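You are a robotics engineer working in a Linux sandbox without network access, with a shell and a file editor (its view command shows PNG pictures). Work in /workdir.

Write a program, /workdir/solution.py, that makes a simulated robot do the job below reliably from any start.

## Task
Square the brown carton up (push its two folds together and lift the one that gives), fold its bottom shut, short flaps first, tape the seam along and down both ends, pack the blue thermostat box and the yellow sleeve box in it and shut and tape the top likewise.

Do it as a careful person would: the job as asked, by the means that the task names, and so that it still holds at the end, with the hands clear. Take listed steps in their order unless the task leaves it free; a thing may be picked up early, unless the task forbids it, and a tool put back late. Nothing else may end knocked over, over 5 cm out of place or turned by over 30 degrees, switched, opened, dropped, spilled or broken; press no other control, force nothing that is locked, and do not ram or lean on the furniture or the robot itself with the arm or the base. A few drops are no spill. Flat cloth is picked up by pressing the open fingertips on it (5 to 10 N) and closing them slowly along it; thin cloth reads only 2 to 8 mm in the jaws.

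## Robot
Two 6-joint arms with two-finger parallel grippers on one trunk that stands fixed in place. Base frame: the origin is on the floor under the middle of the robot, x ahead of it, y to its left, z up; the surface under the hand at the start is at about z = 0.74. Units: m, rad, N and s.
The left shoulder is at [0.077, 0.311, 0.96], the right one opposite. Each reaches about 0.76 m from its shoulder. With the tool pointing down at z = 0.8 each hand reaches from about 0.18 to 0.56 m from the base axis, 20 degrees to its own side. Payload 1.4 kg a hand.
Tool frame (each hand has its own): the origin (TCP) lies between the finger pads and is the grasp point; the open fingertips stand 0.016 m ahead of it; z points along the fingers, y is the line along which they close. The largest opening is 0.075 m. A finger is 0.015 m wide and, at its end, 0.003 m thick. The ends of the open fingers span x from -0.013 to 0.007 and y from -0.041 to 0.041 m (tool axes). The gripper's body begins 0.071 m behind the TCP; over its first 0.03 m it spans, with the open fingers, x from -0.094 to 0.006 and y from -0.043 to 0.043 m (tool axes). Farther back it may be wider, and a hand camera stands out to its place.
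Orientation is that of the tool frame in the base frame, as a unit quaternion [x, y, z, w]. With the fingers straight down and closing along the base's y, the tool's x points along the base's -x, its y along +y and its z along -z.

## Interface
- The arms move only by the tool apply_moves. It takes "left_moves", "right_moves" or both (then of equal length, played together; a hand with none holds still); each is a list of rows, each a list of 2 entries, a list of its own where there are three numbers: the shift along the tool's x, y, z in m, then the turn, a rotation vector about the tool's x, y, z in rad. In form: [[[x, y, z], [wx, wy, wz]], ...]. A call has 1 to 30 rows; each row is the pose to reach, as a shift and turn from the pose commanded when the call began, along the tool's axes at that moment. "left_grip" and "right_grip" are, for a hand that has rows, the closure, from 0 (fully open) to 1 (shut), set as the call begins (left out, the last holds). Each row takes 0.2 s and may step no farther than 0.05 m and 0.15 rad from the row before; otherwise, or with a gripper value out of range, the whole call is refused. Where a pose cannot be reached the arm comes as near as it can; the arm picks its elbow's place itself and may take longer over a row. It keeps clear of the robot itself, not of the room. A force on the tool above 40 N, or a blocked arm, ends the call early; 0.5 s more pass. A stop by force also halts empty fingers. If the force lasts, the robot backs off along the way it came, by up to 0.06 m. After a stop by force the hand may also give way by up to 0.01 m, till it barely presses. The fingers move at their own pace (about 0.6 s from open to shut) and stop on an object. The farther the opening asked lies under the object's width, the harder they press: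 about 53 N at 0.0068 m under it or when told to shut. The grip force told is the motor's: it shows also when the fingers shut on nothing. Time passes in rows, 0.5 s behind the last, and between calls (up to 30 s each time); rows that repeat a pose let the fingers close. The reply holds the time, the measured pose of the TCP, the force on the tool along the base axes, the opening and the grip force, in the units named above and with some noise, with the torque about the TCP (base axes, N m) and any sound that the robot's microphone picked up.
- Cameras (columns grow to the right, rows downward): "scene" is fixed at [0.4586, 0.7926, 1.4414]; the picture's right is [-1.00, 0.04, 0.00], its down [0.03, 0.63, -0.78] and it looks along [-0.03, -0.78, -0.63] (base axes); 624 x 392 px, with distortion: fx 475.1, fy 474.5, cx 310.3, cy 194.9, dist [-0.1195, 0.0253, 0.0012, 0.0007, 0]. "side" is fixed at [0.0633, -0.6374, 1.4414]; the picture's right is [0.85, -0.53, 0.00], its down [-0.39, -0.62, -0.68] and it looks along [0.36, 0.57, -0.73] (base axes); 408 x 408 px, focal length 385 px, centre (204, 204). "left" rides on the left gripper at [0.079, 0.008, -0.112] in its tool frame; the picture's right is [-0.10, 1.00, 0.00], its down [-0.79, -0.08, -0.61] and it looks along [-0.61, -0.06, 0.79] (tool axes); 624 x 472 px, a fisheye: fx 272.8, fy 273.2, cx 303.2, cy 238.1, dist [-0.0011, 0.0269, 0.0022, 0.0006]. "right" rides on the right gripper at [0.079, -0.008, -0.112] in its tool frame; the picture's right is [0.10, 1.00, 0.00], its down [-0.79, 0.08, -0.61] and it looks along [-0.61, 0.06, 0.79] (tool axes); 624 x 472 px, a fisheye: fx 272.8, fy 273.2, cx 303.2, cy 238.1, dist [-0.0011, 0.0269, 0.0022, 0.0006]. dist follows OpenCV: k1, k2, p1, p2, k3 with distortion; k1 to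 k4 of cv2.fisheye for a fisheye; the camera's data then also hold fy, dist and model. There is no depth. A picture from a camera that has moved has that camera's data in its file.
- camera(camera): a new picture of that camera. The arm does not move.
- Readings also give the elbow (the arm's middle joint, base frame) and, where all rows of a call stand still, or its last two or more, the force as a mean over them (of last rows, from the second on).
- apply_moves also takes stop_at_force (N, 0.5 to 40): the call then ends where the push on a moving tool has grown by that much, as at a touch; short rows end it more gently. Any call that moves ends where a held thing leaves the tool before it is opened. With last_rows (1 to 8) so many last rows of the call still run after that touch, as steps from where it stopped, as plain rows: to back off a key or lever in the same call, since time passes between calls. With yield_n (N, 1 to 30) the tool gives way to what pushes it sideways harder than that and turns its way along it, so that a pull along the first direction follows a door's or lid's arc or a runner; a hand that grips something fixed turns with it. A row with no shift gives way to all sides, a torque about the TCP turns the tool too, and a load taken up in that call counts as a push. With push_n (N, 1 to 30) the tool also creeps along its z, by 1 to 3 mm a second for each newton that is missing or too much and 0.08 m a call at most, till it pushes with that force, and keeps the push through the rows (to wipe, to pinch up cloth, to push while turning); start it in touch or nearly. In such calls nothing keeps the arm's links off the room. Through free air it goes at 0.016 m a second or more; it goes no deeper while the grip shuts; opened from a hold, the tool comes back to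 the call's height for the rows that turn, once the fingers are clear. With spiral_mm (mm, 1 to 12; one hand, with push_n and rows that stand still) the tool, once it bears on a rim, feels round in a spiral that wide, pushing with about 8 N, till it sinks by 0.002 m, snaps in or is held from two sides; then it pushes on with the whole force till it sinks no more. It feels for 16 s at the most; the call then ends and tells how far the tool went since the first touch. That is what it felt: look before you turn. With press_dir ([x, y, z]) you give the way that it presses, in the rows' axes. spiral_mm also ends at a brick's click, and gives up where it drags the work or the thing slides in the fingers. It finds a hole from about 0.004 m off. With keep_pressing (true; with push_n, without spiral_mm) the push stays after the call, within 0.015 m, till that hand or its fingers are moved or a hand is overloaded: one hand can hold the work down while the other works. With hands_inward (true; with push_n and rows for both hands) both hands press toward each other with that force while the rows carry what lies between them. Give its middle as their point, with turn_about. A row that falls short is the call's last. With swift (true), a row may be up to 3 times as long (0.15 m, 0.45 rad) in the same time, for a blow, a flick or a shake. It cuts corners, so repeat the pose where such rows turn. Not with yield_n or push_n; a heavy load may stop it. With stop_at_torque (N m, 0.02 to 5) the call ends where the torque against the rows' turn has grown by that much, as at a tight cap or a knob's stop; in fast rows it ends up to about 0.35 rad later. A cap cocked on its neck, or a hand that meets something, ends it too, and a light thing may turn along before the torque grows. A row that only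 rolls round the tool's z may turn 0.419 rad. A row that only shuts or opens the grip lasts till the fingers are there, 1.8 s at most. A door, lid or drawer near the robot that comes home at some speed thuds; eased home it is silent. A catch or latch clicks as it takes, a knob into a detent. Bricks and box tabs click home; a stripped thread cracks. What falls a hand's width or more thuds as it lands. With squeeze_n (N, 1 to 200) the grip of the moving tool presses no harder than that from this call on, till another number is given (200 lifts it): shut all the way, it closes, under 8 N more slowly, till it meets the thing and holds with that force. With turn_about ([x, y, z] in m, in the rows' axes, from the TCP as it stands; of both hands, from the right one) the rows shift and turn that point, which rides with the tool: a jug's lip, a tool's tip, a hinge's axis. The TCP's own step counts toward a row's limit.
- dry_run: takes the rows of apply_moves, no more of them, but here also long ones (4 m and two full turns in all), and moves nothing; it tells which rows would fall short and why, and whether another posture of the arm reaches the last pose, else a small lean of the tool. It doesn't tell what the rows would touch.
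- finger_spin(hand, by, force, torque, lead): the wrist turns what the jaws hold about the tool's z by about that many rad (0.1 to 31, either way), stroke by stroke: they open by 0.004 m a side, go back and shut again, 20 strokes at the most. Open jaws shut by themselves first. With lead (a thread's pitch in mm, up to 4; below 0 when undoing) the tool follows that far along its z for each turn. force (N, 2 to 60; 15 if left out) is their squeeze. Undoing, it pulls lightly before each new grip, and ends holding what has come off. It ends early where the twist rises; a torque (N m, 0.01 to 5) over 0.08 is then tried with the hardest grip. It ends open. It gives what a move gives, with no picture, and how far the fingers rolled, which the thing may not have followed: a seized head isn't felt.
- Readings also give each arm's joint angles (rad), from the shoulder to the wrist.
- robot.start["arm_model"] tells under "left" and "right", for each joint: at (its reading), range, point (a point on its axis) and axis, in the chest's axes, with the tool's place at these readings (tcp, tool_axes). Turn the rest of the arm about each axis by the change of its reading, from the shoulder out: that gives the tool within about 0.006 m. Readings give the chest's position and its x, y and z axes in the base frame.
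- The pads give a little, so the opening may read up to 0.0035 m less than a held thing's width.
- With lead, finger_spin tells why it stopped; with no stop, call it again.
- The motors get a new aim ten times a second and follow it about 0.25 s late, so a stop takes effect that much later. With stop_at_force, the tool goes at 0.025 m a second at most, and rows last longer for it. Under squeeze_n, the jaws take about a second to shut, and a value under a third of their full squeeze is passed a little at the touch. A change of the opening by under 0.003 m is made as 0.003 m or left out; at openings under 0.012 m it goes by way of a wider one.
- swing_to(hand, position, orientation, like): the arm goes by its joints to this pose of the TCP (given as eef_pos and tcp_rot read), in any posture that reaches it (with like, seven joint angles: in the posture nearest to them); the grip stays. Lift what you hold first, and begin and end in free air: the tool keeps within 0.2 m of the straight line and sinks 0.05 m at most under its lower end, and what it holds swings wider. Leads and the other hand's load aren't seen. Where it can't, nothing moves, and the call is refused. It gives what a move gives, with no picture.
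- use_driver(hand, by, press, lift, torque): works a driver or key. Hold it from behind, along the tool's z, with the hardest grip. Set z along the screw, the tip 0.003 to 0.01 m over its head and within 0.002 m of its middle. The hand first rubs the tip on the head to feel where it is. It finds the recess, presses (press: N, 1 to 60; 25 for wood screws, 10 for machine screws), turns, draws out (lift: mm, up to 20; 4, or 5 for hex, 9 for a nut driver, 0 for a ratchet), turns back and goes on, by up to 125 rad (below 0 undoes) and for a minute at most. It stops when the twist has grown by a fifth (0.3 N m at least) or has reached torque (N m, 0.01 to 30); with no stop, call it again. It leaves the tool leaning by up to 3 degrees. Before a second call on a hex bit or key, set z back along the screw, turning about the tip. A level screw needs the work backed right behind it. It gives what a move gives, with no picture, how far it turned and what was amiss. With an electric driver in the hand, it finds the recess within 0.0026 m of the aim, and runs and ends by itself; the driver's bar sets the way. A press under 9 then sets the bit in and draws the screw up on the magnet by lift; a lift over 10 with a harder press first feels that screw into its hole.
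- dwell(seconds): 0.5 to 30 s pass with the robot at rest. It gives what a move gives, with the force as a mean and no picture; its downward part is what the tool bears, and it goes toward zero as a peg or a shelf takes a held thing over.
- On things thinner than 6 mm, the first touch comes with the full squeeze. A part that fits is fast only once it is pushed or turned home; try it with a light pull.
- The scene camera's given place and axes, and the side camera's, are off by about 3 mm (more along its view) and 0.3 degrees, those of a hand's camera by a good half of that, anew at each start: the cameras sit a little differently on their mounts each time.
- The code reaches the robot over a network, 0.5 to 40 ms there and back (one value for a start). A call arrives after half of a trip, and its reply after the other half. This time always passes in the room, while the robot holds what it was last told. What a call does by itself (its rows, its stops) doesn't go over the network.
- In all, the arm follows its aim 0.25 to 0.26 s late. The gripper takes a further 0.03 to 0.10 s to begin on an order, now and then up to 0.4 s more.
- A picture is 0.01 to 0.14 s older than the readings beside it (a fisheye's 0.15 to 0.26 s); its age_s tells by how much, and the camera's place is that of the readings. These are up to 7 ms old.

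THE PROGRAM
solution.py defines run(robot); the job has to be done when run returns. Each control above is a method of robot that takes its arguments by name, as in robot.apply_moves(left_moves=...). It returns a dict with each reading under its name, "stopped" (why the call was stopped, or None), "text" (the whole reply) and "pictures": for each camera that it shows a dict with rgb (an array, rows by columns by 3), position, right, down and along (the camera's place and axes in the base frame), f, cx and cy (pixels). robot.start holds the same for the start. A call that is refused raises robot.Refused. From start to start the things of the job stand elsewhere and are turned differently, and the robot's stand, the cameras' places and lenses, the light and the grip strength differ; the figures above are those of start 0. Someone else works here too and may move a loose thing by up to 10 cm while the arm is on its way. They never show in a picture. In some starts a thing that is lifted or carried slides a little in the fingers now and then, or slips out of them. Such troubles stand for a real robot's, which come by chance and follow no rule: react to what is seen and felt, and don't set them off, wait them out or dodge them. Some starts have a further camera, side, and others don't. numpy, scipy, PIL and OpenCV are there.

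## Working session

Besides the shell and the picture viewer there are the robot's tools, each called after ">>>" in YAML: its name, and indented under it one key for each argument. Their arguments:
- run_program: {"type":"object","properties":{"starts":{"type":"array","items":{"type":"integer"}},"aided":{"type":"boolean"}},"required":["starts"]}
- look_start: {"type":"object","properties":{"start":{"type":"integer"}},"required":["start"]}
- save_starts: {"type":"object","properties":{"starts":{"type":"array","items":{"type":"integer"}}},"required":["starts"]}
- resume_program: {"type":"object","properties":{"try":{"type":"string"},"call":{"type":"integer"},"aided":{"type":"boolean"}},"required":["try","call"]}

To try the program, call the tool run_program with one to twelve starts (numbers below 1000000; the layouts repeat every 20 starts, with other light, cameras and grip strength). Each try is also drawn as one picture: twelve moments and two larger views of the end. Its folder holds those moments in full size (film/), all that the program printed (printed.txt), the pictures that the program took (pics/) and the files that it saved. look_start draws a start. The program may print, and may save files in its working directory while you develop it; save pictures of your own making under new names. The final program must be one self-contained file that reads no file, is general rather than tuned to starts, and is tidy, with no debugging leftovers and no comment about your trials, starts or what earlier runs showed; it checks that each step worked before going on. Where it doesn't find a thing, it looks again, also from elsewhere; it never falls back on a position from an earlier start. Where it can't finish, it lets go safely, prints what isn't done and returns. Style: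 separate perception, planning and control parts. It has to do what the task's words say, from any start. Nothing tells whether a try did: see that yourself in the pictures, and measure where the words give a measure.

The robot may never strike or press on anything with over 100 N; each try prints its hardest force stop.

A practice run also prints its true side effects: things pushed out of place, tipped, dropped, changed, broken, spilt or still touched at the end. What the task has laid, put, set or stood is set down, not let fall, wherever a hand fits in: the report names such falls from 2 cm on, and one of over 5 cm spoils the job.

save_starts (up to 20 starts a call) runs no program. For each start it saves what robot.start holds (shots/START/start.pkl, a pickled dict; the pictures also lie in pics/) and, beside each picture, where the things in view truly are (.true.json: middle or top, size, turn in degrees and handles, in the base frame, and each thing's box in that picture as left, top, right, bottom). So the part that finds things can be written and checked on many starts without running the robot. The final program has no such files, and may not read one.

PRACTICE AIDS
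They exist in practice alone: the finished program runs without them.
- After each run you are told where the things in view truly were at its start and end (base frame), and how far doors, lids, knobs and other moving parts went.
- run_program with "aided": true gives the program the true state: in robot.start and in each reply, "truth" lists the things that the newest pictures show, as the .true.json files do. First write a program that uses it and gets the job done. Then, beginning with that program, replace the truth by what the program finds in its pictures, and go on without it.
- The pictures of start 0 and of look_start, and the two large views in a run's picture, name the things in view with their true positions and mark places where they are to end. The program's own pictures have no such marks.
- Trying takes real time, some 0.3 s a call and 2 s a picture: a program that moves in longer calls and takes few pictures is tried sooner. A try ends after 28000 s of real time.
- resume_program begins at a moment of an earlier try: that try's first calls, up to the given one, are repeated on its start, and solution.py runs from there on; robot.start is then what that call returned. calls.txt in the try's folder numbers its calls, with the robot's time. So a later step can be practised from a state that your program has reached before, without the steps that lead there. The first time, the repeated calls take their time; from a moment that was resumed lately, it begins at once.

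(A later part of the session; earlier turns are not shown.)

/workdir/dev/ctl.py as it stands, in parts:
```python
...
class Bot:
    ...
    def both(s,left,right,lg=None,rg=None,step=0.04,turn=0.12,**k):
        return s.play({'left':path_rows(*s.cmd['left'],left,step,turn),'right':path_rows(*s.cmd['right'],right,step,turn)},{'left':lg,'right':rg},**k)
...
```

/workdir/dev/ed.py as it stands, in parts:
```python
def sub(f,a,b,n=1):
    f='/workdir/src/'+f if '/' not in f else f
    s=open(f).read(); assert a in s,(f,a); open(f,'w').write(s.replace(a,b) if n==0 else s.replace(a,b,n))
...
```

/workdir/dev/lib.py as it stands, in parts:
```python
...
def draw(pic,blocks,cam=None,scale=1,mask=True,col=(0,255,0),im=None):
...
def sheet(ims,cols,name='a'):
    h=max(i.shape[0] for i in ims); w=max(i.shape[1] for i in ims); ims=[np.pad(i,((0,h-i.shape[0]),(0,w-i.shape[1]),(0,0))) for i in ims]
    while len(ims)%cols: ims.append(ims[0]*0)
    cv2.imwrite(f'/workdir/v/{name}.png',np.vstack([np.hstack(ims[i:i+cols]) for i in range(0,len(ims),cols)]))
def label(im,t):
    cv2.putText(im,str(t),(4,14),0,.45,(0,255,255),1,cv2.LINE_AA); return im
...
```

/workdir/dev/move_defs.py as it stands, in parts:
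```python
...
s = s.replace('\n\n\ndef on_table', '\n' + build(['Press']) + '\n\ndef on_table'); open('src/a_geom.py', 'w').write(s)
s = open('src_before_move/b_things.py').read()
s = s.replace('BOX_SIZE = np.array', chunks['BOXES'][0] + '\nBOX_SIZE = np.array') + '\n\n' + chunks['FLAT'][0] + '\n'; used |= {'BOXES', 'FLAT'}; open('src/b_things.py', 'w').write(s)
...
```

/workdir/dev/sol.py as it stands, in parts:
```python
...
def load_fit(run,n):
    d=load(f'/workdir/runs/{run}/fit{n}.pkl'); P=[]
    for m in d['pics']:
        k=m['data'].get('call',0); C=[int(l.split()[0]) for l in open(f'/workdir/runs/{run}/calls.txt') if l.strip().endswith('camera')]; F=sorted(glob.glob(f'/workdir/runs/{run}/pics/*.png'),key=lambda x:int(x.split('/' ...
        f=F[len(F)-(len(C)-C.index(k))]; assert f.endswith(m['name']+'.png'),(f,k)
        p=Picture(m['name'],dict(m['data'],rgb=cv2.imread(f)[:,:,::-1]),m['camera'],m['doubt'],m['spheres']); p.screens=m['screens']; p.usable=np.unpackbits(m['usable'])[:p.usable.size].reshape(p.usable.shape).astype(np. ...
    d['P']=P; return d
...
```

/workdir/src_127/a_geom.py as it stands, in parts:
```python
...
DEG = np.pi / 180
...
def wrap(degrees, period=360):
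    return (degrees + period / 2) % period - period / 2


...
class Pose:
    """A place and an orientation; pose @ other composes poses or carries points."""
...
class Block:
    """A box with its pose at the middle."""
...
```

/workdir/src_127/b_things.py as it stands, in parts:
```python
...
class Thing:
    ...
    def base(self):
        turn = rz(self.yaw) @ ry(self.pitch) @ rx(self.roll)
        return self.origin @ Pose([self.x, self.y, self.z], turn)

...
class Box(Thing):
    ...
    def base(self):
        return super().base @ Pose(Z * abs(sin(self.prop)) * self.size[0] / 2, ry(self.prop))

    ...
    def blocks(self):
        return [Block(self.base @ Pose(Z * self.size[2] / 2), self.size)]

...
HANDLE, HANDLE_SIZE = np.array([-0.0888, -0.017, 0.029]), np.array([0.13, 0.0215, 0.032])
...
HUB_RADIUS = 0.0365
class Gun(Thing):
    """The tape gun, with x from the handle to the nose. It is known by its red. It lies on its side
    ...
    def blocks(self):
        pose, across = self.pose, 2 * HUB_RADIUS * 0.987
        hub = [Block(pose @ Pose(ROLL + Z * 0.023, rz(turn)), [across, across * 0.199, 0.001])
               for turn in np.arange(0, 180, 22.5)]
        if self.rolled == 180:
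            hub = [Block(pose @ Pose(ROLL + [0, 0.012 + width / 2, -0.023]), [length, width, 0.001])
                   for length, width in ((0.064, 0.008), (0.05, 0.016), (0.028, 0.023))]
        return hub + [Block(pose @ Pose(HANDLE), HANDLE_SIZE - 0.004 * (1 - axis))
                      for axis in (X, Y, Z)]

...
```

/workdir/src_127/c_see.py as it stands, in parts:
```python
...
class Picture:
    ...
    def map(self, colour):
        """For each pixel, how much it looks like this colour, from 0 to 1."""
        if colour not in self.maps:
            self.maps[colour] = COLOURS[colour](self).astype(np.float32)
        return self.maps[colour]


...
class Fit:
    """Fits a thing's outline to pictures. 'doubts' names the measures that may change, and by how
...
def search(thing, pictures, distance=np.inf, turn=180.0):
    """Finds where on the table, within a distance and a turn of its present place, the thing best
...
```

View /workdir/v/a.png

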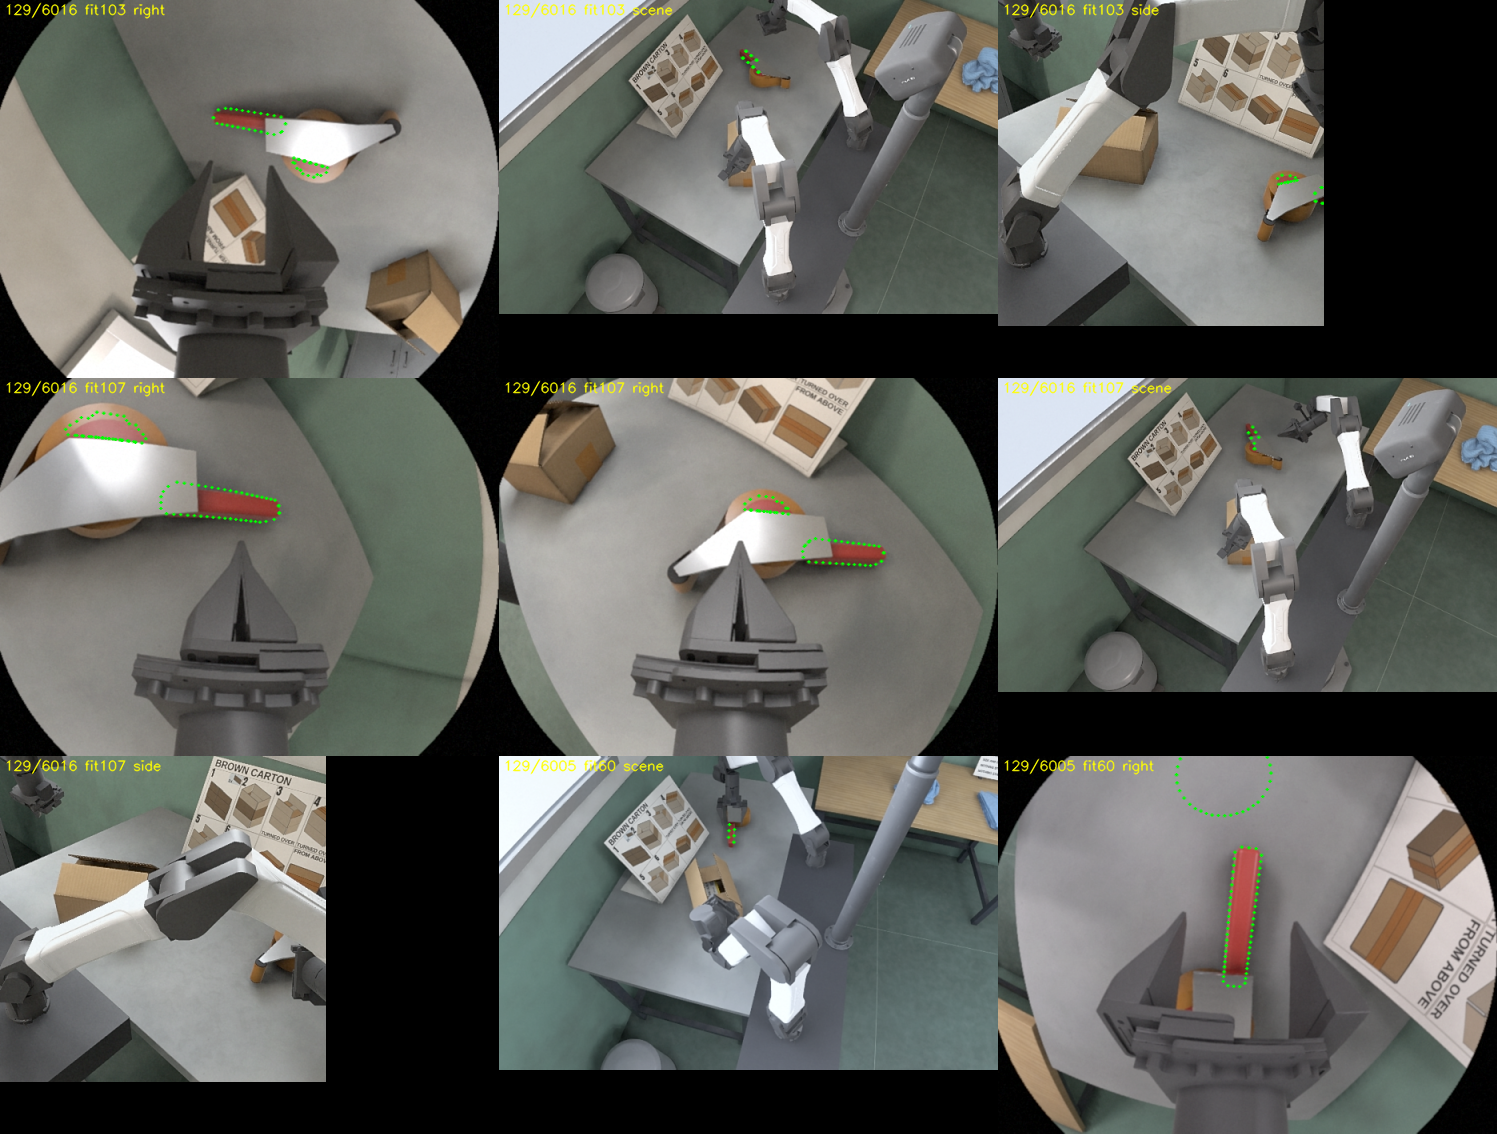

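```bash
cd /workdir && python3 - <<'E'
exec(open('dev/ed.py').read())
sub('b_things.py','''        pose, across = self.pose, 2 * HUB_RADIUS * 0.987
        hub =''','''        """The hub and the handle. Upside down, the side plate hides a part of both."""
        pose, across, hidden = self.pose, 2 * HUB_RADIUS * 0.987, 0.039 * X * (self.rolled == 180)
        hub =''')
sub('b_things.py','''        return hub + [Block(pose @ Pose(HANDLE), HANDLE_SIZE - 0.004 * (1 - axis))
                      for axis in (X, Y, Z)]''','''        handle = pose @ Pose(HANDLE - hidden / 2)
        return hub + [Block(handle, HANDLE_SIZE - hidden - 0.004 * (1 - axis)) for axis in (X, Y, Z)]''')
E
dev/build.sh - ; for r in runs/129_*; do echo == $r; grep "tape g" $r/log.txt | grep -E "tilt (17|18)" | awk '{print $3}' | tr '\n' ' '; echo; done; cat src/d_plan.py | sed -n 1,175p
```

```text
== runs/129_start6001

== runs/129_start6002

== runs/129_start6003

== runs/129_start6005
fit38 fit58 fit59 fit60 fit61 fit62 fit65 fit67 fit68 fit69 fit70 fit71 fit72 fit73 fit74 fit75 fit76 fit77 fit78 
== runs/129_start6009

== runs/129_start6011

== runs/129_start6012

== runs/129_start6013

== runs/129_start6016
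fit39 fit40 fit41 fit42 fit43 fit44 fit45 fit46 fit47 fit48 fit49 fit50 fit51 fit52 fit53 fit54 fit55 fit56 fit57 fit58 fit94 fit95 fit96 fit97 fit98 fit99 fit100 fit101 fit102 fit103 fit104 fit105 fit106 fit107 fit108 fit109 fit110 fit111 fit112 fit113 fit114 fit115 fit116 fit117 fit118 fit119 fit120 
== runs/129_start6019



# ---------------------------------------------------------------------------------------------
# Planning
# ---------------------------------------------------------------------------------------------

WANTED_GAP = 0.025
MAST_ZONE = MAST.grown(0.018)
HAND_SPHERES = len(hand_spheres(0))


class Room:
    """What one arm has to keep clear of: the table, the robot, blocks and the other arm, which is
    given as its room and its joint angles."""

    def __init__(self, arm, tool_spheres, blocks, other=None):
        self.arm, self.tool_spheres, self.blocks, self.other = arm, tool_spheres, blocks, other

    def true_and_reckoned(self, q):
        """The arm's spheres as it truly stands with its load, and as the robot reckons them."""
        return (self.arm.spheres(q, self.tool_spheres),
                IDEAL[self.arm.hand].spheres(q, self.tool_spheres[:HAND_SPHERES]))

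    def gap(self, q, table=TABLE):
        """The least distance to anything, for arrays of joint angles."""
        true, reckoned = own = self.true_and_reckoned(q)
        gaps = [(true[0][..., 2] - true[1]).min(axis=-1) - table]
        for (centres, radii), blocks in zip(own, (self.blocks + [SHELF], [SHELF, MAST_ZONE])):
            gaps += [(block.distance(centres) - radii).min(axis=-1) for block in blocks]
        centres, radii = reckoned[0][..., -HAND_SPHERES:, :], reckoned[1][-HAND_SPHERES:]
        gaps += [(block.distance(centres) - radii).min(axis=-1) for block in SHOULDERS]
        if self.other:
            gaps.append(gap_between(own, self.other[0].true_and_reckoned(self.other[1])))
        return np.min(gaps, axis=0)

    def gap_to(self, q, other, other_q):
        return gap_between(self.true_and_reckoned(q), other.true_and_reckoned(other_q))


def gap_between(one_arm, other_arm):
    gaps = []
    for (a, a_radii), (b, b_radii) in zip(one_arm, other_arm):
        squares = ((a ** 2).sum(axis=-1)[..., None] + (b ** 2).sum(axis=-1)[..., None, :]
                   - 2 * a @ np.swapaxes(b, -1, -2))
        apart = np.sqrt(np.maximum(squares, 0)) - a_radii[:, None] - b_radii
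        gaps.append(apart.min(axis=(-1, -2)))
    return np.minimum(*gaps)


def ease(rooms, ways):
    """How easily the arms take their poses, stage by stage: the least of all gaps (the fingers may
    touch the table) and of the joints' margins, counted as gaps."""
    q = {hand: np.array([rooms[hand].arm.joints(pose) for pose in ways[hand]]) for hand in ways}
    margin = min(rooms[hand].arm.margin(q[hand]).min() for hand in ways)
    worst = min(np.interp(margin, (-1, -0.12, 0.05, 1), (-0.03, 0, 0.005, 0.1)),
                *[rooms[hand].gap(q[hand], TABLE - 0.025).min() for hand in ways])
    if len(ways) == 2:
        worst = min(worst, rooms["left"].gap_to(q["left"], rooms["right"], q["right"]).min())
    return worst


def choose(options, rate, what, enough=0.02, least=-0.007):
    """The first option that rates high enough, or else the best. The arms' spheres are a little
    larger than the arms, so a slight overlap will do at a pinch."""
    best, best_rating = None, least
    for option in options:
        rating = rate(option)
        if rating > best_rating:
            best, best_rating = option, rating
        if rating >= enough:
            break
    if best is None:
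        raise Trouble(f"the arms have no room to {what}")
    log("choose", what, best if isinstance(best, tuple) and np.isscalar(best[0]) else "", round(best_rating, 3)) #dev
    return best


def sample_routes(knots, count):
    """Evenly spread joint angles (routes, count, 6) along routes (routes, knots, 6)."""
    legs = np.abs(np.diff(knots, axis=1)).max(axis=-1) + 1e-6
    marks = np.cumsum(legs, axis=1) - legs
    along = np.linspace(0, 1, count)[None] * legs.sum(axis=1)[:, None]
    shares = np.clip((along[:, :, None] - marks[:, None]) / legs[:, None], 0, 1)
    return knots[:, :1] + shares @ np.diff(knots, axis=1)


Route = namedtuple("Route", "lack length knots")


class RouteSearch:
    """A random search for joint-space knots from a start to a goal."""

    def __init__(self, room, start, goal):
        self.room, self.rng = room, np.random.default_rng(0)
        self.ends = [(q, room.gap(q) - 0.003) for q in (start, goal)]
        self.best = self.direct = self._rated(np.array([start, goal]))

    def _lacks(self, knots, count):
        """By how much each route falls short of the gap that it should keep."""
        q, needed = sample_routes(knots, count), WANTED_GAP
        for end, gap in self.ends:
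            needed = np.minimum(needed, gap + 0.03 * np.abs(q - end).max(axis=-1))
        return (needed - self.room.gap(q)).max(axis=1, initial=0)

    def _lengths(self, knots):
        """How far the joints turn and, above all, how far the hand and its load travel."""
        tcp, tool = self.room.arm.links(sample_routes(knots, 12))[3]
        places = tcp + tool @ self.room.tool_spheres[:, :3].mean(axis=0)
        return sum(np.linalg.norm(np.diff(way, axis=1), axis=-1).sum(axis=1)
                   for way in (knots, 10 * places))

    def _rated(self, knots):
        return Route(self._lacks(knots[None], 80)[0], self._lengths(knots[None])[0], knots)

    def improve(self, vias, spread):
        """Tries routes with so many knots on the way, scattered round the best one."""
        middle = self.best.knots
        if len(middle) != vias + 2:
            middle = sample_routes(middle[None], vias + 2)[0]
        scatter = self.rng.normal(size=(300, vias + 2, 6)) * [0.7, 0.7, 0.7, 1, 1, 1]
        knots = np.clip(middle + spread * scatter, JOINT_LOW + 0.15, JOINT_HIGH - 0.15)
        knots[:, [0, -1]] = self.direct.knots
        knots = knots[np.argsort(self._lengths(knots))[:160]]
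        knots = knots[np.argsort(self._lacks(knots, 14), kind="stable")[:20]]
        for route in map(self._rated, knots):
            self.best = min(self.best, route, key=lambda r: (r.lack, r.length))
            if route.lack == 0:
                break


def find_route(room, start, goal):
    """Knots that keep clear, on as short a way as is found."""
    routes = RouteSearch(room, start, goal)
    for vias, spread in ((1, 0.15), (2, 0.12), (3, 0.1), (1, 0.45), (2, 0.3), (3, 0.08), (2, 0.55),
                         (3, 0.4), (3, 0.7), (3, 0.15)):
        if routes.best.lack > 0:
            routes.improve(vias, spread)
    if routes.best.lack > 0.012:
        raise Trouble(f"there is no clear way for the {room.arm.hand} arm")
    for spread in (0.25, 0.2, 0.15, 0.1, 0.1):
        if routes.best.length > 1.25 * routes.direct.length:
            routes.improve(len(routes.best.knots) - 2, spread)
    return routes.best.knots


def viewpoints(room, mount, target, near=0.2, far=0.42, steepness=35, aside=0.4):
    """Clear postures in which the hand's camera has the target in view, above its fingers.
    Returns their joint angles and the camera's places."""
    low, high = [-1.2, -0.6, 0.7, -1.2, 0.35, -1.85], [1.3, 1.5, 2.4, 1.35, 2.8, 1.85]
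    q = np.random.default_rng(0).uniform(low, high, (70000, 6))
    tcp, tool = room.arm.links(q)[3]
    places = tcp + tool @ mount.p
    distance = np.linalg.norm(target - places, axis=1)
    sight = np.einsum("nij,ni->nj", tool @ mount.R, unit(target - places))
    good = ((distance > near) & (distance < far) & (sight[:, 2] > 0)
            & (places[:, 2] - target[2] > distance * sin(steepness))
            & (np.abs(sight[:, 0]) < aside) & (np.abs(sight[:, 1] + 0.3) < 0.17))
    q, places = q[good], places[good]
    clear = (room.gap(q) > 0.045) & np.isinf(cast(target, places - target, [SHELF]))
    if not clear.any():
        raise Trouble(f"the {room.arm.hand} hand finds no place to look from")
    return q[clear], places[clear]


def spread_out(postures, start, count):
    """Some postures that differ much from each other, each followed by the nearest."""
    chosen = [postures[np.argmin(np.linalg.norm(postures - start, axis=1))]]
    while len(chosen) < count:
        apart = np.linalg.norm(postures[:, None] - chosen, axis=-1).min(axis=1)
        chosen.append(postures[np.argmax(apart)])
    tour = [start]
    while chosen:
        tour.append(chosen.pop(np.argmin(np.linalg.norm(chosen - tour[-1], axis=1))))
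    return tour[1:]
```

```bash
cd /workdir && dev/sp <<'E'
for run,ns in (('129_start6016',[39,40,41,42,44,46,50,54,94,95,97,98,101,103,104,105,106,107,109,110,111,113,116]),('129_start6005',[58,59,60,61,62,65,67,68,70,72,75,78])):
    for n in ns:
        try: d=load_fit(run,n)
        except Exception as e: print(run,n,'x',e); continue
        t=d['truth'].get('red tape gun'); 
        if not t: continue
        c=np.array(t['centre']); h=np.array(t['handles'][0]); yaw=np.arctan2(*(c-h)[1::-1])/DEG+10.3
        g=Gun(x=c[0],y=c[1],yaw=yaw,rolled=180)
        f=Fit(g,g.doubts,d['P'])
        s,sc=search(g,d['P'],0.2,180)
        print(run[-4:],n,'old',d['thing'].rolled,'q %.2f'%f.quality,list(zip(f.match,f.seen)),'err',np.round((f.thing.base.p-c)[:2]*1e3),round(wrap(f.thing.yaw-yaw),1),'sd %.1f'%(1e3*max(f.errors['x'],f.errors['y'],.002*f.errors['yaw'])),'search',np.round((s.base.p-c)[:2]*1e3),round(wrap(s.yaw-yaw)),np.round(sc,2))
E
```

```text
6016 39 old 0 q 1.00 [(0, 0), (2, 2), (11, 11)] err [6. 6.] 0.2 sd 17.6 search [22. 12.] 16 [0.   0.11 0.  ]
6016 40 old -90 q 0.89 [(0, 0), (6, 8), (0, 0), (7, 8), (11, 11)] err [2. 4.] -1.4 sd 9.5 search [54.  9.] -22 [0.   0.01 0.   0.39 0.  ]
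6016 41 old 180 q 0.75 [(0, 0), (5, 7), (0, 0), (5, 6), (1, 4), (6, 8), (10, 11)] err [4. 4.] -2.0 sd 6.2 search [49. 11.] -19 [ 0.   -0.03  0.    0.02 -0.01  0.41  0.  ]
6016 42 old 180 q 0.77 [(37, 49), (8, 10), (9, 11)] err [2. 7.] -3.9 sd 5.2 search [3. 1.] -2 [ 0.77  0.53 -0.01]
6016 44 old 180 q 0.58 [(3, 4), (35, 62)] err [-7.  9.] -1.2 sd 2.6 search [12. -8.] -3 [0.46 0.29]
6016 46 old 180 q 0.73 [(0, 0), (24, 33)] err [-2. 10.] 2.2 sd 3.1 search [ 37. -46.] 174 [0.06 0.18]
6016 50 old 180 q 0.72 [(0, 0), (29, 40)] err [-1.  5.] 1.3 sd 3.0 search [101.  36.] -63 [-0.01  0.08]
6016 54 old 180 q 0.73 [(16, 18), (50, 73)] err [ 2. -4.] -0.7 sd 2.9 search [15.  4.] -1 [0.83 0.82]
6016 94 old 180 q 1.00 [(0, 0), (3, 3), (11, 11)] err [7. 5.] 0.1 sd 11.2 search [11.  1.] 1 [0.   0.1  0.02]
6016 95 old 180 q 0.88 [(0, 0), (10, 14), (0, 0), (8, 8), (12, 12)] err [2. 4.] -0.3 sd 7.4 search [-1.  7.] -2 [0.   0.2  0.   0.58 0.06]
6016 97 old 180 q 0.82 [(34, 45), (10, 10), (11, 12)] err [2. 7.] -2.5 sd 4.1 search [-1.  7.] -3 [0.77 0.52 0.06]
6016 98 old 180 q 0.81 [(33, 45), (30, 38), (10, 10), (12, 12)] err [1. 5.] -2.1 sd 2.8 search [0. 6.] -3 [0.74 0.68 0.51 0.07]
6016 101 old 180 q 0.91 [(0, 0), (11, 14), (0, 0), (8, 8), (12, 12)] err [1. 2.] 0.1 sd 7.9 search [59. 27.] -28 [0.   0.4  0.   0.38 0.  ]
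6016 103 old 180 q 0.84 [(35, 45), (10, 10), (11, 12)] err [2. 7.] -2.3 sd 4.1 search [-0.  6.] -2 [0.75 0.53 0.06]
6016 104 old 180 q 0.82 [(10, 10), (35, 45)] err [1. 8.] -2.3 sd 4.2 search [-2.  5.] -1 [0.54 0.77]
6016 105 old 180 q 0.53 [(3, 4), (28, 54)] err [-7.  5.] -2.5 sd 2.8 search [ 14. -11.] -3 [0.42 0.34]
6016 106 old 180 q 0.67 [(50, 76), (5, 6), (0, 0)] err [-0.  5.] -1.7 sd 3.1 search [-1.  0.] 0 [0.77 0.53 0.  ]
6016 107 old 180 q 0.72 [(49, 76), (39, 47), (5, 6), (0, 0)] err [-0.  4.] -2.0 sd 2.4 search [-1. -0.] 0 [0.77 0.81 0.52 0.  ]
6016 109 old 180 q 0.76 [(53, 71), (4, 4), (0, 0)] err [-1.  6.] -1.7 sd 2.9 search [-0. -0.] 0 [0.84 0.47 0.  ]
6016 110 old 180 q 0.78 [(52, 71), (43, 52), (4, 4), (0, 0)] err [-1.  7.] -2.0 sd 2.5 search [0. 0.] 0 [0.81 0.8  0.5  0.  ]
6016 111 old 180 q 0.65 [(1, 2), (40, 61)] err [-3.  9.] -0.5 sd 2.5 search [ 9. -6.] -2 [0.6  0.34]
6016 113 old 180 q 0.79 [(34, 43), (2, 2), (2, 3)] err [5. 3.] 1.1 sd 5.1 search [9. 2.] -4 [0.7  0.39 0.  ]
6016 116 old 180 q 0.89 [(15, 17), (2, 2), (0, 0)] err [2. 7.] -3.2 sd 4.4 search [-1. -1.] 1 [0.44 0.38 0.  ]
6005 58 old 0 q 1.00 [(1, 1), (0, 0)] err [1. 0.] -0.2 sd 19.8 search [-0. -3.] -2 [0.32 0.  ]
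6005 59 old 0 q 0.86 [(59, 68), (6, 6), (4, 6)] err [ 1. -2.] 0.5 sd 2.8 search [  5. -10.] -1 [0.92 0.87 0.69]
6005 60 old 0 q 0.93 [(4, 4), (34, 37)] err [ 1. -2.] 0.3 sd 3.0 search [ 10. -31.] 0 [0.79 0.79]
6005 61 old 0 q 0.30 [(9, 30)] err [ 0. -2.] -0.6 sd 9.0 search [ 0. -7.] -1 [0.78]
6005 62 old 0 q 0.95 [(17, 17), (36, 39)] err [ 2. -4.] 0.5 sd 2.9 search [ -7. -11.] 1 [0.9  0.79]
6005 65 old 0 q 0.94 [(15, 15), (35, 38)] err [ 3. -3.] 0.6 sd 2.9 search [ -7. -10.] 1 [0.89 0.79]
6005 67 old 90 q 0.96 [(17, 17), (27, 29)] err [ 4. -5.] 0.4 sd 4.2 search [ 2. -6.] 0 [0.89 0.46]
6005 68 old 180 q 0.82 [(28, 33), (17, 17), (6, 12)] err [ 3. -1.] 0.3 sd 3.6 search [-4. -7.] 2 [ 0.73  0.9  -0.04]
6005 70 old 180 q 0.80 [(27, 33), (22, 25), (24, 33), (17, 17), (6, 12)] err [ 4. -1.] 0.2 sd 2.3 search [-3. -3.] 0 [ 0.73  0.78  0.71  0.87 -0.05]
6005 72 old 180 q 0.87 [(15, 15), (37, 45)] err [ 5. -3.] -0.2 sd 2.4 search [ 3. -5.] 0 [0.89 0.81]
6005 75 old 180 q 0.85 [(15, 15), (66, 80)] err [ 2. -2.] -0.8 sd 2.8 search [-11.  -6.] -1 [0.82 0.96]
6005 78 old 180 q 0.96 [(4, 4), (40, 42)] err [ 1. -6.] -0.6 sd 2.9 search [ 5. -4.] 0 [0.57 0.86]
```

```bash
cd /workdir && dev/sp <<'E'
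ims=[]
for run,n in (('129_start6016',44),('129_start6016',105),('129_start6016',106),('129_start6016',111),('129_start6016',54),('129_start6005',75)):
    d=load_fit(run,n); t=d['truth'].get('red tape gun')
    c=np.array(t['centre']); h=np.array(t['handles'][0]); yaw=np.arctan2(*(c-h)[1::-1])/DEG+10.3
    g=Gun(x=c[0],y=c[1],yaw=yaw,rolled=180)
    f=Fit(g,g.doubts,d['P']); f2=Fit(g,{**g.doubts,'pitch':3},d['P']); print(n,t['tilt'],f.quality,f2.quality,f2.thing.pitch)
    for p,c in zip(d['P'],f.cameras):
        if p.name=='right':
            ims.append(label(draw(p,f.thing.blocks(),c,.8,mask=False),f'{n}'))
            m=np.uint8(np.dstack([p.map('red')]*3)*255); ims.append(cv2.resize(m,None,fx=.8,fy=.8))
sheet(ims,4)
E
```

```text
44 180 0.5757575757575758 0.5882352941176471 2.235994205632301
105 180 0.5344827586206896 0.6166666666666667 2.3768935794906714
106 176 0.6707317073170732 0.6582278481012658 -0.8269694599462645
111 179 0.6507936507936508 0.671875 1.4733632865454989
54 176 0.7252747252747253 0.7222222222222222 -1.3745429624593086
75 175 0.8526315789473684 0.9032258064516129 1.2335757760151882
```

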